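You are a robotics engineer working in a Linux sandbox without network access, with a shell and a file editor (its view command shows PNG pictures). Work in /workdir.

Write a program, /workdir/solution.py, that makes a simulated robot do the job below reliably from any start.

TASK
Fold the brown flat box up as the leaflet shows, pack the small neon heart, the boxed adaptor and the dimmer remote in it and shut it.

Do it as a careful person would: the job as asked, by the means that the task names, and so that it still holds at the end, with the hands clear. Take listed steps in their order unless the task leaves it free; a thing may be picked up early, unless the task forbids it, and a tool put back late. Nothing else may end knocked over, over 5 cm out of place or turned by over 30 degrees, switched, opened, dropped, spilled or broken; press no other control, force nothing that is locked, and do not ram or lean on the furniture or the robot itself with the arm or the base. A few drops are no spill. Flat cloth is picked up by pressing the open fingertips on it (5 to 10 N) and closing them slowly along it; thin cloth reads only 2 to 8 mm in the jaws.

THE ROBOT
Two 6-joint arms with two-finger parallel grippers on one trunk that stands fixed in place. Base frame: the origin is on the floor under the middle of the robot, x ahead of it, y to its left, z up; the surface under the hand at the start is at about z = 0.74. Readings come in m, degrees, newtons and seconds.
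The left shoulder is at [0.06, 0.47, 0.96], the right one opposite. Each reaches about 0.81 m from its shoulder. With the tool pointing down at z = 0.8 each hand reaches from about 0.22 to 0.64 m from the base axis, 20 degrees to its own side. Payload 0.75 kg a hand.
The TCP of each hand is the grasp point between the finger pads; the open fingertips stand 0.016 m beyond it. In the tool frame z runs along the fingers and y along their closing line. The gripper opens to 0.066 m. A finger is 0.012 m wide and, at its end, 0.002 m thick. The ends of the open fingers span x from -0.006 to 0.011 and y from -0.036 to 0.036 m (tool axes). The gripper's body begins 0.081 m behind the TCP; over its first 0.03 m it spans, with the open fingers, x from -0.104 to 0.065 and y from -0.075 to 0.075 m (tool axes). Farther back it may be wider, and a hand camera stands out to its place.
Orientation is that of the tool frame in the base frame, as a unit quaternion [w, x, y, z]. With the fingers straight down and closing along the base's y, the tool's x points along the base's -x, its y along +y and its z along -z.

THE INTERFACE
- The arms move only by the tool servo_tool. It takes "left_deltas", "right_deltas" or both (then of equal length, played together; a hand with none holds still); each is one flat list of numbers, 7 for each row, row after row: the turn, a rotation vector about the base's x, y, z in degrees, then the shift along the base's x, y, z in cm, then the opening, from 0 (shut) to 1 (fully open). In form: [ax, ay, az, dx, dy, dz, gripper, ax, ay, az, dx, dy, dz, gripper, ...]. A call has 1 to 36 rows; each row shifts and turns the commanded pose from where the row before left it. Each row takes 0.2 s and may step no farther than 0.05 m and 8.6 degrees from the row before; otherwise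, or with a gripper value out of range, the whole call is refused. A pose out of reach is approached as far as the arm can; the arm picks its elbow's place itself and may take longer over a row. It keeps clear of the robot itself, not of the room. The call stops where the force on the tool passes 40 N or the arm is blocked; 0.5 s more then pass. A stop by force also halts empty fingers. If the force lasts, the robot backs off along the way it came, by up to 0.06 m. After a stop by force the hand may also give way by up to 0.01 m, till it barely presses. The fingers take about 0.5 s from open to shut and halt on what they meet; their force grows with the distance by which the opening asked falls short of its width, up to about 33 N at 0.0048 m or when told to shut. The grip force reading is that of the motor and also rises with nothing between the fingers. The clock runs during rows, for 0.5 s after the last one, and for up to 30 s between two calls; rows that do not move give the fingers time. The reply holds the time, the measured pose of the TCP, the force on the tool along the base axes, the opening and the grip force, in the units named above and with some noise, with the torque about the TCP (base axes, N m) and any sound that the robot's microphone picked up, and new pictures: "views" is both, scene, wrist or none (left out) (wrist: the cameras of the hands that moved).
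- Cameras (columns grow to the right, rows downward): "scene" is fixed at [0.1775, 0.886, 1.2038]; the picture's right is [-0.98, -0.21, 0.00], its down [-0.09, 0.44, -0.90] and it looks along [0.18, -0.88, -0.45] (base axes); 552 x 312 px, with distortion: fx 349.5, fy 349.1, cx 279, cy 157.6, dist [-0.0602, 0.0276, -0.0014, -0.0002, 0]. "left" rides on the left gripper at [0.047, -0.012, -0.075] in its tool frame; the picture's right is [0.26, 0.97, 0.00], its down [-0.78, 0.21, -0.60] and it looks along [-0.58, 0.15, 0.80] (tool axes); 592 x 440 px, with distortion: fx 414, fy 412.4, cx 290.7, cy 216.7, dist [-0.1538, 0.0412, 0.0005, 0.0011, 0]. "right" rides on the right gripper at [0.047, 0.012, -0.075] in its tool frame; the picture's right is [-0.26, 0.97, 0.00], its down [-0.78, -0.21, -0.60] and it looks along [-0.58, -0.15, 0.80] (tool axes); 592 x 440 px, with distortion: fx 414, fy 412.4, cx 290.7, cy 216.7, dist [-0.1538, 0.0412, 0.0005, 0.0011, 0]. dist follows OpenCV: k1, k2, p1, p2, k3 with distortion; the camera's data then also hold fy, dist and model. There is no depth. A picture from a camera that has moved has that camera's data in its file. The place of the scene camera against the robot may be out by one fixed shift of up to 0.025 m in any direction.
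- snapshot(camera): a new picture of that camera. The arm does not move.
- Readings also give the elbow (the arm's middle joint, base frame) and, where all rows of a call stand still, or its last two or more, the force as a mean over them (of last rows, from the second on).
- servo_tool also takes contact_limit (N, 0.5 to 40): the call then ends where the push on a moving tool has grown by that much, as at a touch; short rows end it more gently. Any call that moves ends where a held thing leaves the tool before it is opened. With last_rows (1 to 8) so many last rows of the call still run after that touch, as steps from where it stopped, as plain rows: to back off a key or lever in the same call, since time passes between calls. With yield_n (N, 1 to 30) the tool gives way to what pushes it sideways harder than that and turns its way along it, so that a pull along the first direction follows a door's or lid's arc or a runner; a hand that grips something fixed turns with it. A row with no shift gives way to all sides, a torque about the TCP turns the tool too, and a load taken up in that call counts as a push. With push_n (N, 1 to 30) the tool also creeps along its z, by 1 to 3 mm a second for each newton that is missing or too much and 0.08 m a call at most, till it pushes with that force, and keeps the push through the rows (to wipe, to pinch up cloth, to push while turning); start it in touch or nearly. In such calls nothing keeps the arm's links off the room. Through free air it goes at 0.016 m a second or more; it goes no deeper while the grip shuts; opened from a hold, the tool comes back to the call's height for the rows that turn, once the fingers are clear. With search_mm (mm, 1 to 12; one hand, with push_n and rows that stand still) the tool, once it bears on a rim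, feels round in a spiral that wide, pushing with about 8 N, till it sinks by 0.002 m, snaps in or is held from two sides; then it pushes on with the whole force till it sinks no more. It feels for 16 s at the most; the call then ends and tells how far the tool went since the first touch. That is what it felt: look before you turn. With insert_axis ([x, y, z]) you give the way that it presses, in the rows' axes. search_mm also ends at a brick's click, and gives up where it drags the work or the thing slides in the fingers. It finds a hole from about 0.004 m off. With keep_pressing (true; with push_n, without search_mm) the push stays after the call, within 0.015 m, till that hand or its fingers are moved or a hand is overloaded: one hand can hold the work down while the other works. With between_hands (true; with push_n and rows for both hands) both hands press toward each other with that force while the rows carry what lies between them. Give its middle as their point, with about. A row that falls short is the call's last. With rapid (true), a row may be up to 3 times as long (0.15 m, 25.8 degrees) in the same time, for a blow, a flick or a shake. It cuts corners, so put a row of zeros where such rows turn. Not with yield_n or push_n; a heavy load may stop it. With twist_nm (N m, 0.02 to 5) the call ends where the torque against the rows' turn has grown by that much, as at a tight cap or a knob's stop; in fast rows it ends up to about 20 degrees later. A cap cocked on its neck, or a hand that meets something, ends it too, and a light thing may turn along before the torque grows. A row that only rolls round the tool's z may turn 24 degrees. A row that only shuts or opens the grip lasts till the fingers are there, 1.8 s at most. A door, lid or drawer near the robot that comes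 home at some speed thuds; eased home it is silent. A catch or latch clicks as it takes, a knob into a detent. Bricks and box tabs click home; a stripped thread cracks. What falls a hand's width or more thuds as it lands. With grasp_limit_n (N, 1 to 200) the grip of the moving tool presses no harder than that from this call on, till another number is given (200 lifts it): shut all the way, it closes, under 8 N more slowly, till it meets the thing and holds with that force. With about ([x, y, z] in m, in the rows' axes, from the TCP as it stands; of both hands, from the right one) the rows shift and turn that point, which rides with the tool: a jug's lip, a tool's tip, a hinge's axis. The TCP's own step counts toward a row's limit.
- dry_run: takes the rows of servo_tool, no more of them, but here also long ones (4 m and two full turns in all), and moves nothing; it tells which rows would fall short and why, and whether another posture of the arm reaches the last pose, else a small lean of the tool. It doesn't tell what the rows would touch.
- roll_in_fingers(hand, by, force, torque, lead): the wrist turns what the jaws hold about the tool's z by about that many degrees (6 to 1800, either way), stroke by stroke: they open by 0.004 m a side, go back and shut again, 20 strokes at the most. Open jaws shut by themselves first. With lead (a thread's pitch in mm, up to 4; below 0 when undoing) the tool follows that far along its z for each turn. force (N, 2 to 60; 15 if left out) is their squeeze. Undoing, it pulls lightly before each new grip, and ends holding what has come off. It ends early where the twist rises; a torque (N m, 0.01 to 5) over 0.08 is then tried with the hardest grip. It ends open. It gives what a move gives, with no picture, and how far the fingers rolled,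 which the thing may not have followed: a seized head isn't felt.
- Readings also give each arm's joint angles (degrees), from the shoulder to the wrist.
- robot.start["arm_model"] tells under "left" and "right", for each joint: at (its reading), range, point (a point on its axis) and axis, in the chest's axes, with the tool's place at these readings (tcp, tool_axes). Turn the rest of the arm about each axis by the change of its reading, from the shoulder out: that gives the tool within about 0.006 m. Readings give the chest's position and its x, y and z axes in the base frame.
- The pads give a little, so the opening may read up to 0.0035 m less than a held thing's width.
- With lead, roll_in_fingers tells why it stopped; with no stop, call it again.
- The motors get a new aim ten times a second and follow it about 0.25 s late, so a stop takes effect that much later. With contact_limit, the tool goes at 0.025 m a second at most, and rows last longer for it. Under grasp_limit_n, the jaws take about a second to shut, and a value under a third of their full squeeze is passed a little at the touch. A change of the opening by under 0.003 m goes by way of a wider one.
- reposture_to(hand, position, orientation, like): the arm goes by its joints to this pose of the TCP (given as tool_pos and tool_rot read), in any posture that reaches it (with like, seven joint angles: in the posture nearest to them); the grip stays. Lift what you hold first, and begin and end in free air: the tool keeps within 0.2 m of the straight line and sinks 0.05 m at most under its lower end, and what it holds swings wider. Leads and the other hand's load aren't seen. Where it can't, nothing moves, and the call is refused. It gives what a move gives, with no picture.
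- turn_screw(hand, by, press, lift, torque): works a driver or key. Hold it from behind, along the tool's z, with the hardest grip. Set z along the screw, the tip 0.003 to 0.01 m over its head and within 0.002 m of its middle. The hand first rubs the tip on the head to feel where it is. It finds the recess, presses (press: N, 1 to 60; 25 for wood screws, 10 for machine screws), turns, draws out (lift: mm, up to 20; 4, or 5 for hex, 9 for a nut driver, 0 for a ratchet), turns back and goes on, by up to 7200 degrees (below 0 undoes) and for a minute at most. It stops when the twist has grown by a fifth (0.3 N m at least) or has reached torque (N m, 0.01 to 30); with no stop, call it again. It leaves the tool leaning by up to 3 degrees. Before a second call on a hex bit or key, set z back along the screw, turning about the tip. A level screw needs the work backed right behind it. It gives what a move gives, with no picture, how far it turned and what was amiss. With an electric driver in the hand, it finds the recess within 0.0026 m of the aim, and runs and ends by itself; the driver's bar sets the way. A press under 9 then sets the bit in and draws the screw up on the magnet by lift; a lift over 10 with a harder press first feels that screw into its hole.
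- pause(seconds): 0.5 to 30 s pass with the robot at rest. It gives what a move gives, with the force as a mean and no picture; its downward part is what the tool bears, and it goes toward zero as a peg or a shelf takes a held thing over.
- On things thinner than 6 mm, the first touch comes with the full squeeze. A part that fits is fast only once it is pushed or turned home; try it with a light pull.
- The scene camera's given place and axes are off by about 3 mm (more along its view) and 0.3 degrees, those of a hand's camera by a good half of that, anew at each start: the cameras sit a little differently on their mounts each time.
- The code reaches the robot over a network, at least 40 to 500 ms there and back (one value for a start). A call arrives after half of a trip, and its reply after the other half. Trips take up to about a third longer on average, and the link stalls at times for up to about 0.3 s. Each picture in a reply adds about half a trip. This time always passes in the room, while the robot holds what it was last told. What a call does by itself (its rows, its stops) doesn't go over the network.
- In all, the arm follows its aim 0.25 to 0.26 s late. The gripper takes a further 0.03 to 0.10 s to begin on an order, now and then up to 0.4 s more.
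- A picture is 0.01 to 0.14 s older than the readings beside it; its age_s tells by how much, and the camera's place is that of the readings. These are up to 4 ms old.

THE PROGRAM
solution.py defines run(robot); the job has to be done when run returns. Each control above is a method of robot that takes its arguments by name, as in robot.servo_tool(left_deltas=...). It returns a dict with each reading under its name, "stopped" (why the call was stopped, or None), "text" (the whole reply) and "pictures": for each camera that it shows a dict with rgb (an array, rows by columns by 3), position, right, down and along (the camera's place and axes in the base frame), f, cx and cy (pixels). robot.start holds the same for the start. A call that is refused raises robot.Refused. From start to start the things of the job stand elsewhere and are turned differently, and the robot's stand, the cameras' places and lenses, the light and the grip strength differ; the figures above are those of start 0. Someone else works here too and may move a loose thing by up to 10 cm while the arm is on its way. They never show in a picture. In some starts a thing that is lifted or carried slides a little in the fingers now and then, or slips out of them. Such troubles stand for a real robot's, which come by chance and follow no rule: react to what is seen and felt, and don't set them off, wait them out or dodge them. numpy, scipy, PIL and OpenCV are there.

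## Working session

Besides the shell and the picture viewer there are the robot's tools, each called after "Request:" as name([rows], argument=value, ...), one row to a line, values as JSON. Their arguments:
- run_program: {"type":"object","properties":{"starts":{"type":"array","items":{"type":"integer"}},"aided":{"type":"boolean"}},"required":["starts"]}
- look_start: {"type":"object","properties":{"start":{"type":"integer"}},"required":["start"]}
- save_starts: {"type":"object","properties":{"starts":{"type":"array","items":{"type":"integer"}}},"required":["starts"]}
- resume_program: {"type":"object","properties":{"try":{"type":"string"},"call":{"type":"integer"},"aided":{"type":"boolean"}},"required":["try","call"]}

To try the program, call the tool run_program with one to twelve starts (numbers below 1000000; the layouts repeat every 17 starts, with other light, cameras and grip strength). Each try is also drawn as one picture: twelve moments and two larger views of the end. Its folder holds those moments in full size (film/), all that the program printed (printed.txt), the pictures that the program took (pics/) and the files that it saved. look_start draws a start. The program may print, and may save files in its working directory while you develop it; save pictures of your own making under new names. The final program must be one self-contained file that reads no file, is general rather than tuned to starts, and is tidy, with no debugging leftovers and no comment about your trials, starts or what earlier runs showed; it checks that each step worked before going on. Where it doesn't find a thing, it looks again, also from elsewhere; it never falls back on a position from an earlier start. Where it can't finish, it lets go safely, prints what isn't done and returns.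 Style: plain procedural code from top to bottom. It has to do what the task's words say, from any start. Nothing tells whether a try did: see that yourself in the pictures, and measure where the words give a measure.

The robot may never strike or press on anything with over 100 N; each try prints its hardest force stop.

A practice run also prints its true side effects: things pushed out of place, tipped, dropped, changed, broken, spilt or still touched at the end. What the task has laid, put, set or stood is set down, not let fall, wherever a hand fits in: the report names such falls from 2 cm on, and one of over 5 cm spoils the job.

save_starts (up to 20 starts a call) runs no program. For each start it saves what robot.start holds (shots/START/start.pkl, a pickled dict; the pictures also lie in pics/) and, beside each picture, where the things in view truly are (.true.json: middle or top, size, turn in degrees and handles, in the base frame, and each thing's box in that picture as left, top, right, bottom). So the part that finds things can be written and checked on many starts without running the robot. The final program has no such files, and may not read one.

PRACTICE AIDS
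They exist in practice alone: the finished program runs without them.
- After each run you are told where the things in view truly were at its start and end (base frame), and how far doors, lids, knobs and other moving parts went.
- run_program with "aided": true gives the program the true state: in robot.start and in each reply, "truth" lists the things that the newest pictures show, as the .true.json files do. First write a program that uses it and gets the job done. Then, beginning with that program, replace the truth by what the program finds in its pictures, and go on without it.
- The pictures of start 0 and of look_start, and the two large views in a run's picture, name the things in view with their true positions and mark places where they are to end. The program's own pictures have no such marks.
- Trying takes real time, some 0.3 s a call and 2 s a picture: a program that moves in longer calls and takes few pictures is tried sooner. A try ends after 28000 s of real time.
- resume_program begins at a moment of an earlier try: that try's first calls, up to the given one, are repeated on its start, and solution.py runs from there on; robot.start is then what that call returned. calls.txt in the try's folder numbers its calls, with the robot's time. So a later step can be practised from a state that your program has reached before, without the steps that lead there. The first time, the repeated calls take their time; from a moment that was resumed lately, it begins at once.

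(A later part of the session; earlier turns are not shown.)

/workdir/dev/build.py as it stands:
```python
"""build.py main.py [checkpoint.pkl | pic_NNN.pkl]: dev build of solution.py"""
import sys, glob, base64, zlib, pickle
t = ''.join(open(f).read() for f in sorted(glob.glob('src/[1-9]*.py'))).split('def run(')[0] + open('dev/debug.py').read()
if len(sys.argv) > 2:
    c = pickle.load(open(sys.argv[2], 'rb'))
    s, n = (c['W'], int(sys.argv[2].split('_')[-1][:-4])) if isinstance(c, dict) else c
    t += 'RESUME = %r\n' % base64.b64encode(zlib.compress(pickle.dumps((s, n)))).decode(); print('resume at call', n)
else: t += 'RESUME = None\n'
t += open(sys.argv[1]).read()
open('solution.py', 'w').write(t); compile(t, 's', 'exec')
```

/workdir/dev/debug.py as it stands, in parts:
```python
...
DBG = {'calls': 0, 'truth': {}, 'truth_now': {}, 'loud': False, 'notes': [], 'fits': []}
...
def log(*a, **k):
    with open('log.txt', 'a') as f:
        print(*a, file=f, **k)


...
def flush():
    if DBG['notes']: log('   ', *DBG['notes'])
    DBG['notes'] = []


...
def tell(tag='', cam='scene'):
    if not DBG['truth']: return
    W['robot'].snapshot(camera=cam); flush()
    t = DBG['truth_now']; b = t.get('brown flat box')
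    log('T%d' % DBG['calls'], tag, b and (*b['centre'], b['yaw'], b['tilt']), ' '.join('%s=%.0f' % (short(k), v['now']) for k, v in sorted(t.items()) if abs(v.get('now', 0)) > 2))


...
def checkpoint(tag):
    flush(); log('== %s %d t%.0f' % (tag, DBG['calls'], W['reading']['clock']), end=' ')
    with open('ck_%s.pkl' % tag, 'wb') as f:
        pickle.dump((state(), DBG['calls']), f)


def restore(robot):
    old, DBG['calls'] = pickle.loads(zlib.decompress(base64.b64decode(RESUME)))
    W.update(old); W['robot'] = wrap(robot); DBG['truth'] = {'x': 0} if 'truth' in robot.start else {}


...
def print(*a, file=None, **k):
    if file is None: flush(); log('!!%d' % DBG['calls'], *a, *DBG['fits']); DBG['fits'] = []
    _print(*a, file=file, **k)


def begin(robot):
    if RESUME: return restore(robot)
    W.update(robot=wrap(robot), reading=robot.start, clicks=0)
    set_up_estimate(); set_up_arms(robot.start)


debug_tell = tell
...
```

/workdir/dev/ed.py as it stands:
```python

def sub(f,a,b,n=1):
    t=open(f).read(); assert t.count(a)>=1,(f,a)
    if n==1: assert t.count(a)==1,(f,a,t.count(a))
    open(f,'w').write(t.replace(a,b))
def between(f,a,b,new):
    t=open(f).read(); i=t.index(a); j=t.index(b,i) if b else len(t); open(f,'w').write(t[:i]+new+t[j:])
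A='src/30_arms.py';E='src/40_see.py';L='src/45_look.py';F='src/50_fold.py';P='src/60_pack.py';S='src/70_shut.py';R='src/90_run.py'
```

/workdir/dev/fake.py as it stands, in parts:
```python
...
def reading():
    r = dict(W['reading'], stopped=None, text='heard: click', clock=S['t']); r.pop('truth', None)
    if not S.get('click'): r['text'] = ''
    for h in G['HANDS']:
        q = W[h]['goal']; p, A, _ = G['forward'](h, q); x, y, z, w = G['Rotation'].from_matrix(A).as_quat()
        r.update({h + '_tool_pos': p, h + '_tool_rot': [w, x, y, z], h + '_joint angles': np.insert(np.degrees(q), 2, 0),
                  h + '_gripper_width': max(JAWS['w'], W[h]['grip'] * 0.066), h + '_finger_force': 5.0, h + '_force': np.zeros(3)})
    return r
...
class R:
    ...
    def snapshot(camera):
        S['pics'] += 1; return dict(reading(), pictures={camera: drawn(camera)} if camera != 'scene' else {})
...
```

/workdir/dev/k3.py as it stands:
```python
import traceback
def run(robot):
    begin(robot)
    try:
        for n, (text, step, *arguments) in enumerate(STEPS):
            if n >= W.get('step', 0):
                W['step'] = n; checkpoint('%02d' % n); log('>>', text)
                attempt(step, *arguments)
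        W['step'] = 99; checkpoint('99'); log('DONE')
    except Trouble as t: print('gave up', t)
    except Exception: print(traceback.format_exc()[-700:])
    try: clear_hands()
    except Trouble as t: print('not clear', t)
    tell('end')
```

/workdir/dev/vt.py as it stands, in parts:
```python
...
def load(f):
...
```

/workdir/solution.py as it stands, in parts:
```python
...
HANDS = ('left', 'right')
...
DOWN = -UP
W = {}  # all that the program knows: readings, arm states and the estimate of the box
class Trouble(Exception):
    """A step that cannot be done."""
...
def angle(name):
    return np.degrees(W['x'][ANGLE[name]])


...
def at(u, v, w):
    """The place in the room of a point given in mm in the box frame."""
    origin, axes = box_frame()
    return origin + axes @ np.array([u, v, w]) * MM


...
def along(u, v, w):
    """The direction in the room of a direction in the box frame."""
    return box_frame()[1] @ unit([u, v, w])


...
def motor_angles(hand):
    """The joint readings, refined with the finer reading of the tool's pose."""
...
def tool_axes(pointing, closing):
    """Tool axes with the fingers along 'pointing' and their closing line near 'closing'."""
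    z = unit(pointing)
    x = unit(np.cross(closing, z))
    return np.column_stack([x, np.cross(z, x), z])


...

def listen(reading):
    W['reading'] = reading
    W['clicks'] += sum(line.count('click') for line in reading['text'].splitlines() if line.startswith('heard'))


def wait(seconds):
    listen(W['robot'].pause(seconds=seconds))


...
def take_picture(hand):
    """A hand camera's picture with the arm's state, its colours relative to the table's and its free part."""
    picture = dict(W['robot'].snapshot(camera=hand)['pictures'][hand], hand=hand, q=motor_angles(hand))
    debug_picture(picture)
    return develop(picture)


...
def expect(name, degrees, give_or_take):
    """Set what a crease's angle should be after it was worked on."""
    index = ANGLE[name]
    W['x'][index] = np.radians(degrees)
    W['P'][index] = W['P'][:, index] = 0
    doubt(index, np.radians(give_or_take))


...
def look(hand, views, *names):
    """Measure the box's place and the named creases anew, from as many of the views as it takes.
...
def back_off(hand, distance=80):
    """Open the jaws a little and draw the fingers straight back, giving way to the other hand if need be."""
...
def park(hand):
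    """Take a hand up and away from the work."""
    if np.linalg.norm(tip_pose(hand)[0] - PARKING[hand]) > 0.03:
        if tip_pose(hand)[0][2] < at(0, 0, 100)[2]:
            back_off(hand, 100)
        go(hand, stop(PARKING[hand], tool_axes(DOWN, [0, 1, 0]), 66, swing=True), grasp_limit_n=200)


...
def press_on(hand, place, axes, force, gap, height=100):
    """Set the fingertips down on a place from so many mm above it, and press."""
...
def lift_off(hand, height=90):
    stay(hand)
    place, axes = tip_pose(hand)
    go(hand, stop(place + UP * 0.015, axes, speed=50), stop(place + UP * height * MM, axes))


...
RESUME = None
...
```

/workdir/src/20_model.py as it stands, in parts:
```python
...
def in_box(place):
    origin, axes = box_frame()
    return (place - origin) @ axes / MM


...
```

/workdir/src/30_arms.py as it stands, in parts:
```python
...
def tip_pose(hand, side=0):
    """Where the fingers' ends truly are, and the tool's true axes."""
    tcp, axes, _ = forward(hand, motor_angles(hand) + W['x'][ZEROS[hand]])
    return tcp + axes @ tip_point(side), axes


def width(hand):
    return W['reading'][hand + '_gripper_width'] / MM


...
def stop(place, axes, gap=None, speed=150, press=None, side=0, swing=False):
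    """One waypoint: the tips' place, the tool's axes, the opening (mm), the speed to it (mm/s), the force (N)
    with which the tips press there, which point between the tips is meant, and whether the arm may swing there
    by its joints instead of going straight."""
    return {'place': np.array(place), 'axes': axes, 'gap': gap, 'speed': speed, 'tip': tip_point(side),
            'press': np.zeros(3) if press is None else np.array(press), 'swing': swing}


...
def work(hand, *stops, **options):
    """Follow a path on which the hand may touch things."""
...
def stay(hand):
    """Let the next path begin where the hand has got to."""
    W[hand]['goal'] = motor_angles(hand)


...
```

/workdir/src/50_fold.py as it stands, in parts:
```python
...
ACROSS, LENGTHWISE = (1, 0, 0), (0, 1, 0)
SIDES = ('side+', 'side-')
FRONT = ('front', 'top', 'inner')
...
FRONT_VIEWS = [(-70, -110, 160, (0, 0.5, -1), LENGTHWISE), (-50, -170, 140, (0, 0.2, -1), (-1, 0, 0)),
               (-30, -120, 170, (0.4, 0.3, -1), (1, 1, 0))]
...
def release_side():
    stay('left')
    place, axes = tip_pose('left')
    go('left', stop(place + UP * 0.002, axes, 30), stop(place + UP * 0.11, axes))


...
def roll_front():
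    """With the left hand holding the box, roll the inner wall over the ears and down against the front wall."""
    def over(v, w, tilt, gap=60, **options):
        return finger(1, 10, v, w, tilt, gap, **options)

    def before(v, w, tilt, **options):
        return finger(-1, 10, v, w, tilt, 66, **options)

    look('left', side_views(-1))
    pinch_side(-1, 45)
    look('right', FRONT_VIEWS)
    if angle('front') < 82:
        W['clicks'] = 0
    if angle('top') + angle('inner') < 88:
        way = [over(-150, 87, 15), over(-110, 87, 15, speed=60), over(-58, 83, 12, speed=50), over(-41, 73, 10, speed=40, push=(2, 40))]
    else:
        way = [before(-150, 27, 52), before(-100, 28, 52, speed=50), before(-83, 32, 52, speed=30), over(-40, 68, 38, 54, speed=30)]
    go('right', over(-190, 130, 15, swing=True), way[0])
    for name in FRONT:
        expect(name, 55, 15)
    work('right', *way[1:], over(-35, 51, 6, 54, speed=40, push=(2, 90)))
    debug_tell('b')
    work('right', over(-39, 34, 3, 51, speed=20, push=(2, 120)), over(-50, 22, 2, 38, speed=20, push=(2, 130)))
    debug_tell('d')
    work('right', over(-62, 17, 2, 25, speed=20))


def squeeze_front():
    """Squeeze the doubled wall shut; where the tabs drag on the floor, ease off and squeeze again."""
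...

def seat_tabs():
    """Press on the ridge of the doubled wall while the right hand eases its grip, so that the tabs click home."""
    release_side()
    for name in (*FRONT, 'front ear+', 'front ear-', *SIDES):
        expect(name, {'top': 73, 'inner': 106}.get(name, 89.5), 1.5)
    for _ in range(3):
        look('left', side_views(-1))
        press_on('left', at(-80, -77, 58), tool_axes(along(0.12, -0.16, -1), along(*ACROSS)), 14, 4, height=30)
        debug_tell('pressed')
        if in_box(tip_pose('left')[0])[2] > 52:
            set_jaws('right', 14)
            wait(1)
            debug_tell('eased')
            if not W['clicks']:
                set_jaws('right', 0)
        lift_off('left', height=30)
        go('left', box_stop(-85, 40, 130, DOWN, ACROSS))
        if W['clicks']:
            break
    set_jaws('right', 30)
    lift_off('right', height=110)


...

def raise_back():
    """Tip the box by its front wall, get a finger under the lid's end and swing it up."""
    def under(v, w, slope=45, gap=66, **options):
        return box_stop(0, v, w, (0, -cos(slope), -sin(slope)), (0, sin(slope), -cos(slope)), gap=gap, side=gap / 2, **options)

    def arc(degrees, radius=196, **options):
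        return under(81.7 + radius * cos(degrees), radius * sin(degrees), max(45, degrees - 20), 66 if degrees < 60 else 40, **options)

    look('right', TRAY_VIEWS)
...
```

```bash
cd /workdir && ls runs | tail -40 | tr '\n' ' '; for r in 056 057 058 059 060 061; do dev/lg $r '>> lock' 16 150; done
```

```text
040_start4 041_start4 042_start4 043_start4 044_start4 045_start4 046_start4 047_start4 048_start4 049_start4 050_start4 051_start4 052_start4 053_start13 053_start4 053_start5 053_start7 054_start13 054_start4 054_start5 054_start7 055_start13 055_start4 055_start5 056_start5 057_start5 058_start5 059_start5 060_start5 061_start5 062_start5 063_start5 064_start5 065_start5 066_start0 066_start11 066_start2 066_start3 066_start6 066_start8 --- runs/056_start5
>> lock
L251 t456 (0.347 0.083 -1) e(4 -0 0) front=51/51 r108:1.00
L254 t461 (0.350 0.084 -1) e(7 1 0) l103:0.91
    jaws 2.0
L259 t473 (0.347 0.082 -0) e(5 0 1) r120:0.98
T262 b (0.344, 0.083, 0.742, -1.0, 0) front=90 fre+=96 fre-=90 inner=12 side+=90 side-=90 top=89
T264 d (0.342, 0.08, 0.742, -2.0, 0) front=90 fre+=91 fre-=90 inner=48 side+=90 side-=90 top=98
T266 f (0.343, 0.08, 0.742, -1.0, 0) front=90 fre+=90 fre-=90 inner=107 side+=89 side-=90 top=70
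    jaws 12.1
T270 eased (0.343, 0.079, 0.742, -2.0, 0) front=90 fre+=90 fre-=90 inner=105 side+=89 side-=90 top=70
T273 rolled (0.344, 0.079, 0.742, -1.0, 0) front=52 fre+=85 fre-=87 inner=60 side+=84 side-=84 top=53
T281 ridge (0.344, 0.079, 0.741, -1.0, 0) front=53 fre+=91 fre-=91 inner=68 side+=90 side-=90 top=53
L284 t514 (0.348 0.072 -1) e(4 -7 0) front=59/52 top=89/52 inner=90/60 side-=90/84 r112:0.79
!!284  the inner wall has sprung out again
L292 t524 (0.348 0.072 -1) e(4 -7 0) front=59/52 side-=90/84 r127:0.95
L295 t530 (0.347 0.076 -1) e(3 -3 0) front=59/52 top=59/52 l78:0.83
--- runs/057_start5
--- runs/058_start5
>> lock
L250 t451 (0.350 0.086 -0) e(7 3 1) l105:0.90
    jaws 2.0
L255 t463 (0.350 0.083 -0) e(5 1 1) r120:0.96
T258 b (0.346, 0.083, 0.742, 0.0, 0) front=88 fre+=92 fre-=90 inner=11 side+=89 side-=90 top=92
T260 d (0.345, 0.08, 0.742, -1.0, 0) front=89 fre+=90 fre-=90 inner=49 side+=90 side-=90 top=98
    jaws 19.1 jaws 8.6
T264 f (0.345, 0.08, 0.742, -1.0, 0) front=90 fre+=90 fre-=90 inner=104 side+=89 side-=89 top=77
L267 t484 (0.351 0.079 -0) e(6 0 1) top=72/78 l58:0.93
#268 t486 l [-82.3  24.3 141.5] e[ -0.3 100.3 -16.5] F[-1.  3.  0.] w52.6 N0 left hand out of reach, : row 5 (row 5: the arm would meet the other arm;
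!!268  the left hand was stopped (out of reach)
L278 t504 (0.350 0.080 -0) e(5 2 1) top=72/78 inner=107/101 l71:0.97
    jaws 2.0
L283 t515 (0.351 0.079 -0) e(7 1 1) top=72/79 inner=107/100 r84:0.98
T286 b (0.344, 0.079, 0.741, 0.0, 0) front=90 fre-=90 inner=100 side+=89 side-=90 top=80
T288 d (0.344, 0.079, 0.741, 0.0, 0) front=90 fre-=90 inner=100 side+=89 side-=90 top=80
--- runs/059_start5
>> lock
L250 t451 (0.350 0.086 -0) e(7 3 1) l105:0.90
    jaws 2.0
L255 t462 (0.350 0.083 -0) e(5 1 1) r118:0.97
T258 b (0.346, 0.082, 0.742, -1.0, 0) front=89 fre+=92 fre-=90 inner=11 side+=90 side-=90 top=92
T260 d (0.345, 0.08, 0.742, -2.0, 0) front=89 fre+=91 fre-=90 inner=49 side+=90 side-=90 top=98
    jaws 9.4
T263 f (0.345, 0.08, 0.742, -1.0, 0) front=90 fre+=90 fre-=90 inner=109 side+=89 side-=90 top=70
L266 t478 (0.350 0.085 -0) e(5 6 1) l113:1.00
#267 t480 l [-80.7 -50.  100.7] e[ 1.3 26.  12.7] F[-2.  4.  0.] w3.1 N0 left hand out of reach, : row 3 (row 3: the arm would meet the other arm; sho
!!267  the left hand was stopped (out of reach)
#269 t481 l [-81.1 -51.3 100.4] e[ -0.3  -0.7 -80.2] F[-1.  3.  0.] w17.2 N0 left hand out of reach, : row 1 (row 1: the arm would meet the other arm;
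#270 t482 l [-81.1 -51.4 100.4] e[ -0.3  -1.1 -48.2] F[-2.  3. -1.] w17.2 N0 left hand out of reach, : row 1 (row 1: the arm would meet the other arm;
#271 t483 l [-81.1 -51.4 100.4] e[ -0.4  -1.2 -24.2] F[-2.  2. -0.] w17.2 N0 left hand out of reach, : row 1 (row 1: the arm would meet the other arm;
#272 t484 l [-80.2 -51.2 100.3] e[ -57.8 -385.7 -140.1] F[-2.  2. -0.] w20.3 N0 left hand out of reach, : row 1 (row 1: the arm would meet the other a
#276 t491 r [  11.5 -116.9  126.6] e[  5.9 -17.1 -50.4] F[2. 1. 1.] w36.3 N0  stopped in row 7 (right hand): the force on the tool passed its limit at
--- runs/060_start5
--- runs/061_start5
>> lock
L250 t451 (0.350 0.086 -0) e(7 3 1) l105:0.89
    jaws 2.0
L255 t462 (0.350 0.082 -0) e(5 0 1) r117:0.99
T258 b (0.346, 0.083, 0.742, -1.0, 0) front=90 fre+=93 fre-=90 inner=11 side+=90 side-=90 top=92
T260 d (0.345, 0.08, 0.742, -2.0, 0) front=90 fre+=92 fre-=90 inner=48 side+=90 side-=90 top=98
    jaws 20.3 jaws 9.0
T264 f (0.345, 0.079, 0.742, -1.0, 0) front=90 fre+=90 fre-=90 inner=108 side+=89 side-=90 top=72
L267 t480 (0.350 0.083 -0) e(6 5 1) l113:0.99
T272 pressed (0.345, 0.076, 0.742, -1.0, 0) front=90 fre+=90 fre-=90 inner=108 side+=89 side-=90 top=73
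T275 eased (0.339, 0.067, 0.741, -4.0, 0) front=89 fre+=90 fre-=90 inner=90 side+=88 side-=88 top=71
    jaws 8.6
T279 eased (0.335, 0.077, 0.742, -1.0, 0) front=90 fre+=90 fre-=90 inner=109 side+=88 side-=88 top=70
    jaws 8.2
T283 eased (0.334, 0.075, 0.742, -1.0, 0) front=90 fre+=90 fre-=90 inner=108 side+=88 side-=88 top=70
    jaws 8.2
```

```bash
cd /workdir && dev/lg 059 '^#276' 8 150; dev/lg 061 '^T283' 10 150; dev/lg 055 '>> lock' 14 150;  dev/lg 054 '>> lock' 12 150
```

```text
--- runs/059_start5
#276 t491 r [  11.5 -116.9  126.6] e[  5.9 -17.1 -50.4] F[2. 1. 1.] w36.3 N0  stopped in row 7 (right hand): the force on the tool passed its limit at
#278 t493 r [  10.1 -175.   144. ] e[ 27.1 160.5 -96.4] F[-3. -4. -1.] w57.3 N0  stopped in row 5 (right hand): the arm was blocked; 
L286 t508 (0.353 0.077 -0) e(6 1 1) l119:0.99
    jaws 2.0
L291 t519 (0.352 0.078 0) e(7 1 0) r86:0.99
T294 b (0.345, 0.077, 0.741, 0.0, 0) front=90 fre-=90 inner=102 side+=89 side-=90 top=77
T296 d (0.345, 0.077, 0.741, 0.0, 0) front=90 fre-=90 inner=102 side+=89 side-=90 top=78
    jaws 8.2
--- runs/061_start5
T283 eased (0.334, 0.075, 0.742, -1.0, 0) front=90 fre+=90 fre-=90 inner=108 side+=88 side-=88 top=70
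    jaws 8.2
L290 t513 (0.340 0.076 -0) e(8 1 1) front=89/90 top=90/70 inner=89/108 r98:0.99
!!290  the tabs have not clicked home
L298 t525 (0.337 0.077 -0) e(5 2 1) top=55/70 inner=55/108 l72:0.94
    jaws 2.0
L303 t536 (0.337 0.077 0) e(7 1 0) top=55/70 inner=55/108 r88:1.00
T306 b (0.329, 0.076, 0.741, 0.0, 0) front=90 fre-=90 inner=108 side+=88 side-=90 top=70
T308 d (0.329, 0.076, 0.741, 0.0, 0) front=90 fre-=90 inner=108 side+=88 side-=90 top=70
    jaws 8.2
--- runs/055_start13
>> lock
L265 t534 (0.343 0.085 -1) e(-0 -3 -0) front=51/50 r143:1.00
L268 t541 (0.345 0.084 -1) e(2 -4 -0) l84:0.96
    jaws 1.9
L273 t553 (0.343 0.084 -1) e(2 -3 -0) side-=85/90 r146:0.99
T276 b (0.342, 0.087, 0.742, -1.0, 0) front=90 fre+=95 fre-=90 inner=12 side+=92 side-=90 top=97
T278 d (0.341, 0.084, 0.742, -3.0, 0) front=90 fre+=91 fre-=90 inner=60 side+=91 side-=90 top=98
T280 f (0.34, 0.08, 0.742, -3.0, 0) front=89 fre+=90 fre-=90 inner=74 side+=91 side-=90 top=89
    jaws 20.2
!!280  the right hand does not hold the card
L290 t585 (0.340 0.085 -1) e(0 -3 0) front=53/51 top=49/58 inner=55/48 r137:1.00
L293 t592 (0.341 0.085 -1) e(1 -3 0) top=51/58 inner=53/48 l124:0.98
    jaws 1.9
L298 t605 (0.341 0.083 -1) e(3 -3 -0) top=52/57 r143:0.99
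--- runs/055_start4
>> lock
L255 t465 (0.348 0.080 -1) e(2 -7 -1) front=53/50 top=64/49 inner=0/22 r150:0.98
L258 t470 (0.349 0.086 -1) e(3 -1 -1) top=64/49 inner=0/22 l74:0.96
    jaws 2.0
L263 t482 (0.346 0.080 -1) e(1 -6 -1) top=64/49 inner=0/22 r145:0.99
T266 b (0.346, 0.086, 0.742, 0.0, 0) front=83 fre+=91 fre-=89 inner=39 side+=90 side-=90 top=80
T268 d (0.344, 0.081, 0.742, -2.0, 0) front=89 fre+=90 fre-=90 inner=63 side+=90 side-=90 top=97
T270 f (0.344, 0.08, 0.742, -2.0, 0) front=89 fre+=90 fre-=90 inner=100 side+=89 side-=90 top=72
    jaws 13.9
T274 rolled (0.346, 0.082, 0.742, -1.0, 0) front=90 fre+=90 fre-=90 inner=100 side+=89 side-=90 top=79
L277 t506 (0.354 0.080 -1) e(8 -2 -0) front=89/90 inner=80/100 side+=82/89 r242:0.84
#282 t516 r [-11.1 -81.3  12.8] e[-1.1 -2.6 -1.3] F[ 2. -0.  5.] w8.3 N31 heard: click, click
    jaws 8.3
L286 t524 (0.348 0.076 -2) e(3 -2 -1) top=88/80 inner=88/99 side+=82/89 r237:0.81
--- runs/055_start5
>> lock
L251 t456 (0.347 0.083 -1) e(4 0 0) front=51/51 r118:0.97
L254 t462 (0.349 0.084 -0) e(6 1 1) l104:0.88
    jaws 2.0
L259 t473 (0.347 0.082 -0) e(5 1 1) r116:0.97
T262 b (0.343, 0.082, 0.742, -1.0, 0) front=90 fre+=94 fre-=90 inner=13 side+=90 side-=90 top=94
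T264 d (0.342, 0.078, 0.742, -2.0, 0) front=90 fre+=91 fre-=90 inner=57 side+=90 side-=90 top=98
T266 f (0.342, 0.079, 0.742, -1.0, 0) front=90 fre+=90 fre-=90 inner=109 side+=89 side-=90 top=71
    jaws 8.6
T270 rolled (0.343, 0.079, 0.742, -1.0, 0) front=90 fre+=90 fre-=90 inner=108 side+=89 side-=90 top=70
L273 t496 (0.349 0.079 -1) e(6 0 -0) front=88/90 top=80/70 inner=80/108 side+=83/89 r253:0.81
    jaws 8.2
L282 t513 (0.348 0.075 -1) e(6 0 0) front=89/52 top=88/52 inner=88/62 r251:0.72
T288 ridge (0.342, 0.075, 0.741, -1.0, 0) front=55 fre+=91 fre-=92 inner=70 side+=90 side-=90 top=50
--- runs/054_start13
--- runs/054_start4
--- runs/054_start5
--- runs/054_start7
```

```bash
cd /workdir && python3 - <<'E'
import pickle
for s,n in ((0,281),(11,280),(2,275),(3,272),(6,270),(8,270)):
    p=pickle.load(open(f'runs/066_start{s}/pic_{n}.pkl','rb'))
    print(s,{k:round(v['now']) for k,v in p['truth'].items() if 'now' in v and k in('front','top','inner')})
import glob
for s in (0,11,2,3,6,8):
    for f in sorted(glob.glob(f'runs/066_start{s}/pic_2[5-9]*.pkl')+glob.glob(f'runs/066_start{s}/pic_3*.pkl')):
        p=pickle.load(open(f,'rb'))
        t={k:round(v['now']) for k,v in p['truth'].items() if 'now' in v and k in('front','top','inner')}
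        print(s,f[-7:-4],p['picture']['hand'][0],*t.values(),end=' | ')
    print()
E
grep -n "def seat" -A22 dev/steps_052.py
```

```text
0 {'top': 76, 'inner': 103, 'front': 90}
11 {'top': 75, 'inner': 104, 'front': 90}
2 {'top': 75, 'inner': 104, 'front': 90}
3 {'top': 76, 'inner': 103, 'front': 90}
6 {'top': 77, 'inner': 102, 'front': 90}
8 {'top': 77, 'inner': 102, 'front': 90}
0 251 l 2 44 51 | 0 256 r 2 44 51 | 0 269 l 107 90 73 | 0 281 l 76 103 90 | 0 286 r 77 102 90 | 0 297 l 90 101 79 | 0 311 l 79 100 90 | 0 316 r 79 100 90 | 0 327 l 90 100 80 | 
11 251 l 2 44 51 | 11 256 r 2 44 51 | 11 268 l 108 90 73 | 11 280 l 75 104 90 | 11 285 r 76 90 103 | 11 296 l 90 102 79 | 11 308 l 79 100 90 | 11 313 r 79 90 100 | 11 324 l 90 100 80 | 
2 263 l 108 90 72 | 2 275 l 75 104 90 | 2 280 r 76 90 103 | 2 291 l 90 102 78 | 2 303 l 78 101 90 | 2 308 r 78 90 101 | 2 319 l 90 100 80 | 
3 260 l 106 90 74 | 3 272 l 76 103 90 | 3 277 r 77 102 90 | 3 288 l 90 100 80 | 3 300 l 80 99 90 | 3 305 r 80 99 90 | 3 316 l 90 100 81 | 
6 258 l 90 104 77 | 6 270 l 77 102 90 | 6 275 r 77 90 102 | 6 286 l 90 101 79 | 6 298 l 79 100 90 | 6 303 r 79 90 100 | 6 314 l 90 100 80 | 
8 257 l 108 90 72 | 8 259 l 108 90 72 | 8 270 l 77 102 90 | 8 275 r 78 90 101 | 8 286 l 90 100 80 | 8 288 l 90 100 80 | 8 299 l 80 99 90 | 8 304 r 80 90 99 | 8 315 l 90 100 81 | 8 317 l 90 100 81 | 
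```

```bash
cd /workdir && grep -n "^def " dev/steps_052.py | tr '\n' ' '; grep -n -i -B12 -A14 "\-74" dev/steps_052.py | cut -c1-210 | head -70; diff tmp/50_fold_062.py src/50_fold.py | head -5; ls tmp/*.py
```

```text
3:def look(tag='', hand=None): 13:def angle(name): return np.degrees(W['x'][ANGLE[name]]) 14:def reach(hand, point, within=2.5, tries=3): 20:def wait(seconds): W['reading'] = W['robot'].pause(seconds=seconds) 21:def rise(hand, z=0.87): 24:def park(hand): 27:def press_on(hand, u, v, w, A, f=12, gap=66): 33:def let_go(hand, up=0.09): 36:def drag(goal): 52:def straddle(s): 92:def overbend(s, top=143): 102:def fold(s): 109:def ear(s, e, flip, top=148): 122:def right_finger(v, w, gap, tilt, which, u=0, **k): 125:def front_up(): 139:def carry(goal): 144:def roll(): 158:def angle_now(name): return DBG['truth'][name]['now'] 159:def left_off(): 162:def hold_front(): 164:def folded(**angles): 168:def on(frames, name, u, v, w): 171:def flap_pose(back, lid, flap, depth=20, **k): 174:def wall_grip(pitch, w=28, **k): 176:def clicked(): return 'click' in W['reading']['text'] 177:def hold_floor(): 179:def back_up(): 192:def wing(s, top=132): 206:def squeeze_wing(s, top=160): 220:def flap(low=30, top=90): 227:def v_pose(back, lid, theta, extra=0, off=0, leg=30, **k): 232:def shut(): 243:def behind(v, w=50, tilt=43, **k): 245:def tuck(*_): 260:def t2(tag, which=1): 371c371
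<     """Take a flat wing from the lid's end and turn it in."""
---
>     """Take a wing from the lid's end and turn it in till it lies almost back on the lid."""
373c373
tmp/50_fold_062.py
tmp/c.py
tmp/col.py
tmp/fm.py
tmp/lay.py
tmp/o1.py
tmp/r.py
tmp/slot.py
tmp/t.py
tmp/t1.py
tmp/t2.py
tmp/t3.py
tmp/t4.py
```

```bash
cd /workdir && sed -n 144,162p dev/steps_052.py | cut -c1-260; grep -l "def seat" runs/04[4-6]*/solution.py; grep -n "def seat" -A14 runs/045_start4/solution.py | cut -c1-240; cat runs/045_start4/printed.txt | cut -c1-200 | head -30
```

```text
def roll():
    F = lambda v, w, gap=50, tilt=5, **k: right_finger(v, w, gap, tilt, 1, -15, **k)
    P = lambda f, a: f * along(0, cos(a), -sin(a))
    go('right', F(-200, 130, 66, tilt=15)); look('carried', 'right')
    go('right', F(-150, 84, tilt=15))
    go('right', F(-112, 84, tilt=15, speed=50), F(-58, 80, tilt=10, speed=50, press=P(2, 40)), F(-44, 68, tilt=6, speed=40, press=P(3, 70)), F(-39, 52, tilt=4, speed=40, press=P(4, 90)), free=False); t2('b')
    DBG['quiet'] = False
    go('right', F(-43, 38, 48, 3, speed=20, press=P(6, 120)), free=False); t2('c')
    go('right', F(-56, 24, 32, 2, speed=20, press=P(5, 130)), free=False); t2('d')
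    go('right', F(-67, 20, 18, 2, speed=20, press=P(4, 90)), free=False); t2('e')
    go('right', F(-78, 20, 0, 2, speed=20, press=P(4, 90)), free=False); t2('f')
    wait(1)
    go('right', F(-66, 24, 24, 2, speed=20), free=False); DBG['quiet'] = True
    go('right', F(-66, 70, 24, 2), F(-66, 130, 66, 2)); look('opened', 'right')
def angle_now(name): return DBG['truth'][name]['now']
def left_off():
    stay('left'); p, A = tip_pose('left')
    go('left', stop(p + UP * 0.002, A, 30), stop(p + UP * 0.11, A))
def hold_front():
runs/044_start4/solution.py
runs/045_start4/solution.py
762:def seat():
763-    go('right', wall_grip(3, 130, gap=30, swing=True)); settle('right', wall_grip(3, 70), 2)
764-    go('right', wall_grip(1, 32, speed=60), wall_grip(1, 32, gap=0, speed=15), free=False, grasp_limit_n=14); t2('pinched')
765-    for w, f, pitch in ((28, 12, 1), (24, 22, 1), (22, 22, -8)):
766-        go('right', wall_grip(pitch, w, speed=15, press=DOWN * f), free=False); c = clicked(); t2('seat %s' % c)
767-        if c: break
768-    go('right', wall_grip(1, 26, speed=15), free=False, grasp_limit_n=200)
769-def hold_floor():
770-    press_on('right', -10, 10, 3, T(along(0, 0.58, -1), along(1, 0, 0)), 12)
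771-def back_up():
772-    grip = wall_grip
773-    go('right', grip(15, speed=20), free=False); tell('pitched')
774-    def N(v, w, e=45, gap=66, **k):
775-        return stop(at(0, v, w), T(along(0, -cos(e), -sin(e)), along(0, sin(e), -cos(e))), gap, side=gap / 2, **k)
776-    arc = lambda e, r=196, **k: N(81.7 + r * cos(e), r * sin(e), max(45, e - 20), 66 if e < 60 else 40, **k)
down [-10.5 -63.7  14.7] [ 1. -1.  2.] w30 front=89.4 top=70.7 inner=103.8 side+=88.4 side-=90.2 [0.37, 0.106, 0.742] 0
pinched [-10.7 -73.6  13.9] [-4. -6.  1.] w8 front=89.8 top=74.8 inner=105.4 side+=88.6 side-=89.0 [0.37, 0.107, 0.744] 0
3s [-10.5 -73.3  14. ] [-3. -5.  0.] w8 front=89.8 top=74.8 inner=105.4 side+=88.6 side-=89.0 [0.37, 0.107, 0.744] 0
push [-10.  -73.1  13. ] [ 2.  2. 23.] w8 front=89.8 top=75.3 inner=105.0 side+=88.6 side-=89.0 [0.37, 0.107, 0.744] 0
relax [-10.3 -72.8  13.7] [-3. -6.  1.] w8 front=89.8 top=75.6 inner=104.7 side+=88.6 side-=89.0 [0.37, 0.107, 0.744] 0
N20 19 [ -9.3 -71.3  13.6] [-0. -1.  0.] w9 front=89.8 top=75.6 inner=104.7 side+=88.6 side-=89.0 [0.371, 0.109, 0.744] 0
N10 10 [ -9.8 -72.5  13.3] [-2. -3. -0.] w9 front=89.8 top=75.5 inner=104.7 side+=88.6 side-=89.0 [0.37, 0.108, 0.743] 0
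N5 7 [ -8.9 -71.9  13.3] [-1. -0.  0.] w9 front=89.8 top=75.6 inner=104.7 side+=88.6 side-=89.0 [0.371, 0.108, 0.743] 0
open [ -8.9 -61.4  13.6] [-0. -1. -0.] w30 front=89.6 top=75.9 inner=103.1 side+=88.6 side-=89.0 [0.371, 0.107, 0.742] 0
#289 t487 r [ -8.8 -75.3  55.3] e[-0.3 -0.8 -2. ] F[-2. -1. 18.] w66.0 heard: click, click 
ridge [ 24.2 -75.5  55.3] [-2. -1. 18.] w66 front=89.5 top=82.9 inner=96.3 side+=88.8 side-=88.9 [0.371, 0.107, 0.742] 2
ridge2 [ 24.1 -75.6  54.6] [ 4.  5. 34.] w66 front=89.6 top=90.9 inner=88.3 side+=89.2 side-=89.2 [0.371, 0.107, 0.744] 0
off [ 28.  -72.  156.3] [-3. -6.  1.] w66 front=89.5 top=91.3 inner=87.9 side+=89.3 side-=89.3 [0.371, 0.103, 0.742] 0
```

```bash
cd /workdir && cp src/50_fold.py tmp/50_fold_066.py && python3 - <<'E'
import sys; sys.path.insert(0,'dev')
from ed import *
between(F,'def seat_tabs():','def raise_back():','''def check_front(top):
    """Make sure that the doubled wall has stayed upright, with its ridge at about that angle."""
    for name, degrees, give_or_take in (('front', 72, 12), ('top', 68, 12), ('inner', 82, 16)):
        expect(name, degrees, give_or_take)
    look('right', FRONT_VIEWS, 'front')
    if angle('front') < 82:
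        raise Trouble('the inner wall has sprung out')
    for name in (*FRONT, 'front ear+', 'front ear-', *SIDES):
        expect(name, {'top': top, 'inner': 179 - top}.get(name, 89.5), 1.5)
    look('right', FRONT_VIEWS)


def lock_front():
    """Roll the inner wall down, hold it till its creases have set, and press on its ridge till the tabs click home."""
    if angle('front') < 82:
        W['clicks'] = 0
        roll_front()
        squeeze_front()
        debug_tell('f')
        release_side()
        park('left')
        wait(10)
        back_off('right', 100)
    for _ in range(3):
        check_front(76)
        press_on('right', at(-10, -75, 58), tool_axes(DOWN, along(*ACROSS)), 18, 66, height=40)
        wait(2)
        debug_tell('pressed')
        lift_off('right', 60)
        if W['clicks']:
            return check_front(89)
    raise Trouble('the tabs have not clicked home')


''')
sub(F,"""    if angle('front') < 82:
        W['clicks'] = 0
    if angle('top')""","    if angle('top')")
sub(E,"""    picture = dict(W['robot'].snapshot(camera=hand)['pictures'][hand], hand=hand, q=motor_angles(hand))
""","""    reply = W['robot'].snapshot(camera=hand)
    count_clicks(reply)
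    picture = dict(reply['pictures'][hand], hand=hand, q=motor_angles(hand))
""")
sub(A,"""def listen(reading):
    W['reading'] = reading
    W['clicks'] += sum(line.count('click') for line in reading['text'].splitlines() if line.startswith('heard'))
""","""def count_clicks(reply):
    W['clicks'] += sum(line.count('click') for line in reply['text'].splitlines() if line.startswith('heard'))


def listen(reading):
    W['reading'] = reading
    count_clicks(reading)
""")
sub('dev/debug.py',"    W['robot'].snapshot(camera=cam); flush()","    r = W['robot'].snapshot(camera=cam); count_clicks(r); flush()\n    if 'heard' in r['text']: log('HEARD in snapshot')")
# multi-checkpoint builds
open('dev/build.py','w').write('''"""build.py main.py [checkpoint.pkl | pic_NNN.pkl ...]: dev build of solution.py"""
import sys, glob, base64, zlib, pickle
t = ''.join(open(f).read() for f in sorted(glob.glob('src/[1-9]*.py'))).split('def run(')[0] + open('dev/debug.py').read()
states = []
for f in sys.argv[2:]:
    c = pickle.load(open(f, 'rb'))
    s, n = (c['W'], int(f.split('_')[-1][:-4])) if isinstance(c, dict) else c
    states.append((s, n)); print(f.split('/')[1], 'resume at call', n)
t += 'RESUME = %r\\n' % (base64.b64encode(zlib.compress(pickle.dumps(states))).decode() if states else None)
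t += open(sys.argv[1]).read()
open('solution.py', 'w').write(t); compile(t, 's', 'exec')
''')
sub('dev/debug.py',"    old, DBG['calls'] = pickle.loads(zlib.decompress(base64.b64decode(RESUME)))\n","""    far = lambda s: abs(s[0]['reading']['clock'] - robot.start.get('clock', 0)) * 0.001 + sum(np.linalg.norm(np.subtract(s[0]['reading'][h + '_tool_pos'], robot.start.get(h + '_tool_pos', 0))) for h in HANDS)
    old, DBG['calls'] = min(pickle.loads(zlib.decompress(base64.b64decode(RESUME))), key=far)
""")
E
python3 dev/build.py dev/k3.py runs/066_start0/ck_10.pkl runs/066_start11/ck_10.pkl
```

```text
066_start0 resume at call 249
066_start11 resume at call 249
```

Request:
resume_program(try="066_start11", call=249, aided=true)

```text
start 11: the program ran to its end; ended at 604 s after 64 calls; force stops 1, the hardest at 40 N; side effects: none; picture: runs/067_start11/film.png
truly, at the start (base frame, m): brown flat box middle [0.265, 0.179, 0.741], turned -3.0 degrees; small neon heart middle [0.427, -0.03, 0.749], turned -77.0 degrees; brown flat box inside top [0.266, 0.181, 0.743], turned -3.0 degrees; boxed adaptor middle [0.576, 0.003, 0.752], turned 60.0 degrees; dimmer remote middle [0.322, -0.125, 0.748], turned 158.0 degrees; brown flat box inner wall middle [0.256, 0.012, 0.741], turned to -0.0 degrees (shut 90.0, open 0.0); brown flat box right front ear middle [0.382, 0.065, 0.741], turned to -0.0 degrees (shut 90.0, open 0.0); brown flat box wall top middle [0.258, 0.041, 0.741], turned to -0.0 degrees (shut 90.0, open 0.0); brown flat box front wall middle [0.259, 0.071, 0.741], turned to -0.0 degrees (shut 90.0, open 0.0); brown flat box right side middle [0.388, 0.172, 0.741], turned to 0.0 degrees (shut 90.0, open 0.0); brown flat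 box right back ear middle [0.394, 0.28, 0.741], turned to 0.0 degrees (shut 90.0, open 0.0); brown flat box back wall middle [0.272, 0.287, 0.741], turned to -0.0 degrees (shut 90.0, open 0.0); slotted deck middle [0.425, -0.3, 0.773], turned -90.0 degrees; brown flat box right lid wing middle [0.39, 0.387, 0.741], turned to 0.0 degrees (shut 90.0, open 0.0); pink light bar middle [0.29, -0.305, 0.749], turned -90.0 degrees; deck rest middle [0.425, -0.3, 0.75], turned -90.0 degrees
truly, at the end (base frame, m): brown flat box middle [0.318, 0.102, 0.742], turned 13.0 degrees; small neon heart middle [0.423, -0.048, 0.749], turned -83.0 degrees; brown flat box inside top [0.317, 0.104, 0.743], turned 13.0 degrees; boxed adaptor middle [0.576, 0.003, 0.752], turned 60.0 degrees; dimmer remote middle [0.322, -0.125, 0.748], turned 158.0 degrees; slotted deck middle [0.425, -0.3, 0.773], turned -90.0 degrees; pink light bar middle [0.29, -0.305, 0.749], turned -90.0 degrees; green light bar middle [0.245, -0.305, 0.749], turned -90.0 degrees; deck rest middle [0.425, -0.3, 0.75], turned -90.0 degrees; brown flat box lid flap middle [0.249, 0.404, 0.742], turned to 0.3 degrees (shut 90.0, open 0.0); brown flat box right lid wing middle [0.38, 0.336, 0.742], turned to 0.2 degrees (shut 90.0, open 0.0); blue light bar middle [0.2, -0.305, 0.749], turned -90.0 degrees; brown flat box lid middle [0.271, 0.308, 0.741], turned to 0.0 degrees (shut 90.0, open 0.0); brown flat box right back ear middle [0.391, 0.229, 0.768], turned to -0.7 degrees (shut 90.0, open 0.0); brown flat box inner wall middle [0.341, 0.0, 0.788], turned to 63.8 degrees (shut 90.0, open 0.0); thumb nut middle [0.21, -0.435, 0.747], turned 90.0 degrees
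truly, parts that move: brown flat box inner wall turns from 90 (shut) to 0 (open) degrees: -0 at the start, -0 to 109.9 on the way, 63.8 at the end; brown flat box right front ear turns from 90 (shut) to 0 (open) degrees: -0 at the start, -11.6 to 146.8 on the way, 81.4 at the end; brown flat box wall top turns from 90 (shut) to 0 (open) degrees: -0 at the start, -0.2 to 98.2 on the way, 55.7 at the end; brown flat box front wall turns from 90 (shut) to 0 (open) degrees: -0 at the start, -0.8 to 91.4 on the way, 30.7 at the end; brown flat box right side turns from 90 (shut) to 0 (open) degrees: 0 at the start, 0 to 141.7 on the way, 84 at the end; brown flat box right back ear turns from 90 (shut) to 0 (open) degrees: 0 at the start, -11.8 to 0.6 on the way, -0.7 at the end; brown flat box back wall turns from 90 (shut) to 0 (open) degrees: -0 at the start, -1.5 to 1.7 on the way, -0 at the end; brown flat box right lid wing turns from 90 (shut) to 0 (open) degrees: 0 at the start, 0 to 0.3 on the way, 0.2 at the end
Once more, because the inner wall has sprung out
Once more, because the left hand was stopped (out of reach)
gave up the left hand was stopped (out of reach)
```

```bash
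cd /workdir && dev/lg 067 . 40 190; sed -n 10,24p runs/067_start11/moves.txt | cut -c1-150
```

```text
--- runs/067_start11
== 10 249 t472 >> locking the front wall
L251 t473 (0.352 0.092 1) e(3 5 0) l108:0.96
    jaws 1.7
L256 t484 (0.350 0.090 2) e(1 4 1) r115:1.00
T259 b (0.35, 0.086, 0.741, 1.0, 0) front=90 fre+=92 fre-=90 inner=10 side+=90 side-=90 top=97
T261 d (0.349, 0.083, 0.741, 0.0, 0) front=90 fre+=90 fre-=90 inner=51 side+=90 side-=90 top=98
#263 t497 r [  8.7 -76.3  13.6] e[-1.3  2.5 -2.5] F[-2. -5.  1.] w25.8 N3 head pan, tilt: [-13.3, 53.4]  stopped in row 1 (right hand): the held thing left the tool; 
    jaws 8.5
T265 f (0.351, 0.084, 0.742, 1.0, 0) front=90 fre+=90 fre-=90 inner=110 side+=89 side-=90 top=70
L274 t524 (0.356 0.078 1) e(2 5 -0) front=86/52 top=67/53 inner=82/62 r129:0.68 r143:0.72 r209:0.59 r206:0.90
L276 t529 (0.368 0.053 1) e(14 -20 0) front=88/52 top=76/53 inner=103/62 r85:0.72
T283 pressed (0.318, 0.102, 0.742, 13.0, 0) front=31 fre+=81 fre-=84 inner=64 side+=84 side-=84 top=56
L288 t551 (0.321 0.090 14) e(3 -12 1) front=45/31 top=67/56 inner=77/64 fre+=89/81 fre-=90/84 r88:0.62 r118:0.75 r194:0.69 r161:0.86
!!288  the inner wall has sprung out
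L296 t565 (0.319 0.105 13) e(1 3 0) front=44/31 top=63/56 inner=80/64 fre+=89/81 fre-=90/84 l73:0.96
#297 t573 l [-96.8  47.   76.4] e[2.  2.  6.4] F[ 0. -0.  2.] w40.1 N0 left hand out of reach, : row 26 (row 26: the arm would meet the robot's body; short by 0.005 m and 0.0 degrees) head p
!!297  the left hand was stopped (out of reach)
L305 t586 (0.319 0.108 13) e(1 6 0) front=44/31 top=63/56 inner=80/64 fre+=89/81 fre-=90/84 l78:0.96
#306 t593 l [-98.5  47.   79.9] e[0.3 2.  9.9] F[0. 0. 2.] w39.8 N0 left hand out of reach, : row 26 (row 26: the arm would meet the robot's body; short by 0.011 m and 0.0 degrees) head pan,
!!306 gave up the left hand was stopped (out of reach)
T313 end (0.318, 0.102, 0.742, 13.0, 0) inner=64 top=56
#263 t497 r [  8.7 -76.3  13.6] e[-1.3  2.5 -2.5] F[-2. -5.  1.] w25.8 N3 head pan, tilt: [-13.3, 53.4]  stopped in row 1 (right hand): the held thing
#264 t499 r [ 12.  -81.1  14.8] e[ 2.  -2.3 -1.3] F[ 1.  1. -4.] w8.5 N31 head pan, tilt: [-13.3, 53.4] 
#266 t501 l [-92.6  42.9 133.1] e[ 0.9 -1.7  1.6] F[ 0.  1. -2.] w29.9 N0 head pan, tilt: [-13.3, 53.4] 
#267 t504 l [-13.5 328.6 246.2] e[-2.2 -1.8  6. ] F[ 3. -1.  1.] w65.6 N0 head pan, tilt: [-13.3, 53.4] 
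#269 t517 r [ 11.6 -80.   19.6] e[-0.3 -0.2  2. ] F[-1. -2. -0.] w22.8 N2 head pan, tilt: [-13.3, 53.4] 
#270 t519 r [ 14.8 -79.  115.2] e[ 2.2  4.2 -2.3] F[ 1.  0. -2.] w22.8 N2 head pan, tilt: [-13.3, 53.4] 
#271 t520 r [ -66.2 -107.5  168.1] e[3.8 2.5 8.1] F[ 2.  3. -0.] w66.0 N0 head pan, tilt: [-13.3, 53.4] 
#273 t524 r [ -53.7 -171.4  141.9] e[-3.7 -1.4  1.9] F[ 1.  2. -1.] w66.0 N0 head pan, tilt: [-13.3, 53.4] 
#275 t529 r [ -67.6 -109.1  155.7] e[ 2.4  0.9 -4.3] F[-3. -3.  0.] w66.0 N0 head pan, tilt: [-13.3, 53.4] 
#277 t533 r [-10.8 -79.1  96. ] e[-0.8 -4.1 -2. ] F[-2. -5. -0.] w66.0 N0 head pan, tilt: [-13.3, 53.4] 
#278 t534 r [-12.4 -73.3  74.8] e[-2.4  1.7 -1.2] F[0. 0. 1.] w66.0 N0 head pan, tilt: [-13.3, 53.4] 
#279 t535 r [-10.1 -76.   76.8] e[-0.1 -1.   0.8] F[-3. -4.  0.] w66.0 N0 head pan, tilt: [-13.3, 53.4] 
#280 t536 r [ -7.8 -74.6  60.9] e[2.2 0.5 5.9] F[-1. -1.  8.] w65.6 N0 head pan, tilt: [-13.3, 53.4] 
#281 t538 r [-20.6 -94.1  20.3] e[-12.8 -19.5 -40.6] F[0. 1. 2.] w66.0 N0 head pan, tilt: [-13.3, 53.4] 
#284 t543 r [-20.2 -94.   79.7] e[1.  0.7 0.5] F[ 0.  0. -2.] w66.0 N0 head pan, tilt: [-13.3, 53.4] 
```

```bash
cd /workdir && cat dev/vt.py; ls runs/067_start11/*.pkl | tr '\n' ' '; cat runs/044_start4/printed.txt | cut -c1-160 | head -12
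```

```text
"""offline vision helpers"""
import pickle,glob,sys,time,warnings
warnings.simplefilter('ignore')
exec(''.join(open(f).read() for f in sorted(glob.glob('/workdir/src/[1-8]*.py'))))
np.set_printoptions(precision=1,suppress=True,linewidth=200)
LAST={}
def debug_fit(picture,n,share,x): LAST.update(n=n,share=share,x=x)
OLD=['front','top','inner','back','lid','flap','side+','front ear+','back ear+','wing+','side-','front ear-','back ear-','wing-']
def load(f):
    d=pickle.load(open(f,'rb')); W.clear(); W.update(d['W'])
    if len(W['x'])!=SIZE:
        x=np.zeros(SIZE);P=np.eye(SIZE)*1e-8;x[:28]=W['x'][:28];P[:28,:28]=W['P'][:28,:28]
        for i,n in enumerate(OLD): x[ANGLE[n]]=W['x'][28+i]
        W['x'],W['P']=x,P
        st=pickle.load(open('/workdir/shots/4/start.pkl','rb'))
        for h in HANDS: W[h]['white']=table_colour(st['pictures'][h])
    t=d['truth'] or {}; xt=W['x'].copy(); b=t.get('brown flat box')
    if b: xt[:3]=b['centre'][0],b['centre'][1],np.radians(b['yaw'])
    for k,v in t.items():
        if k in ANGLE: xt[ANGLE[k]]=np.radians(v['now'])
    return develop(d['picture']),xt,t
def draw(picture,x,text=''):
    im=picture['rgb'].copy(); im[picture['card']==0]//=2
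    place,view,_=camera_pose(picture,x); pts,_,_=silhouette(x,place); px,seen=project(picture,place,view,pts)
    for p in px[seen]: cv2.circle(im,tuple((p*8).astype(int)),10,(0,0,255),-1,cv2.LINE_AA,3)
    cv2.putText(im,text,(4,430),0,0.8,(255,255,0),2); return im
def montage(ims,cols,sc):
    ims=[cv2.resize(i,None,fx=sc,fy=sc,interpolation=cv2.INTER_AREA) for i in ims]
    while len(ims)%cols: ims.append(ims[0]*0)
    cv2.imwrite('/workdir/tmp/a.png',np.vstack([np.hstack(ims[i:i+cols]) for i in range(0,len(ims),cols)])[...,::-1])
runs/067_start11/ck_10.pkl runs/067_start11/pic_251.pkl runs/067_start11/pic_256.pkl runs/067_start11/pic_272.pkl runs/067_start11/pic_274.pkl runs/067_start11/pic_276.pkl runs/067_start11/pic_286.pkl runs/067_start11/pic_288.pkl runs/067_start11/pic_296.pkl runs/067_start11/pic_305.pkl pinched [-14.1 -73.2  34.7] [-4. -6.  1.] w10 front=89.5 top=70.3 inner=104.4 side+=88.4 side-=90.2 [0.37, 0.105, 0.742] 0
seat False [-13.7 -72.6  32.8] [ 1.  3. 21.] w11 front=89.5 top=70.4 inner=104.4 side+=88.4 side-=88.2 [0.37, 0.106, 0.742] 0
#270 t468 r [-22.4 -88.9   2.2] e[ -7.4 -10.3 -21.8] F[-2. -4.  2.] w10.6  stopped in row 2 (right hand): the force on the tool passed its limit at 40 N (the re
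seat False [-22.4 -83.6   2.2] [-2. -4.  2.] w11 front=89.8 top=69.5 inner=108.6 side+=88.4 side-=88.3 [0.365, 0.095, 0.742] 0
Traceback (most recent call last):
  File "solution.py", line 837, in run
    park('right'); seat()
                   ~~~~^^
```

```bash
cd /workdir && grep -h "N3[0-9] " runs/066_start*/moves.txt | grep " r \[" | grep -E "w(8|9)\.[0-9] " | awk 'NR<=19' | cut -c1-90; cat > dev/y1.py <<'E'
def t1(tag):
    r = W['robot'].snapshot(camera='scene'); count_clicks(r); t = DBG['truth_now']; rd = W['reading']
    log(tag, in_box(tip_pose('right')[0]), 'Fz%.0f w%.1f N%.0f' % (rd['right_force'][2], width('right'), rd['right_finger_force']), *['%.1f' % t[k]['now'] if k in t else '-' for k in FRONT], W['clicks'])
def run(robot):
    begin(robot)
    roll_front(); squeeze_front(); t1('sq')
    wait(4); t1('4s')
    stay('right'); place, axes = tip_pose('right')
    work('right', *[stop(place, axes, 0, press=DOWN * 3)] * 2, grasp_limit_n=5); t1('light')
    for f in (7, 11, 15):
        work('right', *[stop(place, axes, 0, press=DOWN * f)] * 2); t1('push%d' % f)
    wait(4); t1('4s')
    for gap in (11.5, 15, 22):
        work('right', *[stop(place, axes, gap, press=DOWN * 10)] * 2); t1('gap%d' % gap)
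E
python3 dev/build.py dev/y1.py runs/066_start11/ck_10.pkl
```

```text
#265 t557 r [ 11.5 -81.   15.7] e[ 1.5 -2.2 -0.4] F[3. 4. 0.] w8.4 N31 
#293 t619 r [  9.  -79.7   8.3] e[-1.  -0.9 -7.8] F[ 3.  6. -1.] w8.4 N33 
#323 t684 r [  7.2 -82.   10.4] e[-2.8 -3.2 -5.7] F[ 3.  7. -0.] w8.4 N34 
#264 t500 r [ 10.4 -80.9  15.7] e[ 0.4 -2.2 -0.4] F[3. 3. 1.] w9.2 N33 head pan, tilt: [-1
#292 t556 r [  8.  -81.8  11.3] e[-2.  -3.  -4.8] F[3. 8. 0.] w8.2 N33 head pan, tilt: [-1
#320 t611 r [  8.5 -80.2  11.2] e[-1.5 -1.5 -4.9] F[ 2.  7. -0.] w8.2 N32 head pan, tilt: 
#259 t446 r [ 11. -81.  18.] e[ 1.  -2.2  1.9] F[2. 6. 1.] w8.4 N33 
#287 t497 r [  7.7 -82.3  10.5] e[-2.3 -3.5 -5.6] F[2. 7. 0.] w8.4 N33 
#315 t547 r [  6.9 -81.3  10.9] e[-3.1 -2.5 -5.2] F[3. 7. 1.] w8.4 N33 
#255 t445 r [  7.9 -79.7  16.6] e[-2.1 -0.9  0.5] F[4. 6. 1.] w9.5 N33 
#256 t447 r [  8.3 -80.   16.6] e[-1.7 -1.3  0.5] F[0. 0. 0.] w8.4 N33 
#284 t497 r [  6.7 -80.9   9.6] e[-3.3 -2.1 -6.5] F[ 3.  7. -1.] w8.4 N33 
#312 t547 r [  7.4 -82.   10.9] e[-2.6 -3.2 -5.2] F[ 3.  7. -0.] w8.4 N33 heard: click, cl
#254 t465 r [ 10.5 -78.   14.4] e[ 0.5  0.8 -1.8] F[ 3.  3. -2.] w8.4 N32 
#282 t518 r [  6.8 -81.2  11. ] e[-3.2 -2.4 -5.2] F[4. 8. 1.] w8.4 N33 
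#310 t572 r [  7.1 -81.2  10. ] e[-2.9 -2.4 -6.1] F[ 3.  7. -0.] w8.4 N33 
#253 t549 r [  8.6 -80.1  14.2] e[-1.3 -1.4 -1.9] F[ 3.  5. -0.] w9.2 N30 
#282 t614 r [  6.7 -81.4  10.4] e[-3.3 -2.6 -5.7] F[4. 9. 1.] w8.5 N30 
066_start11 resume at call 249
```

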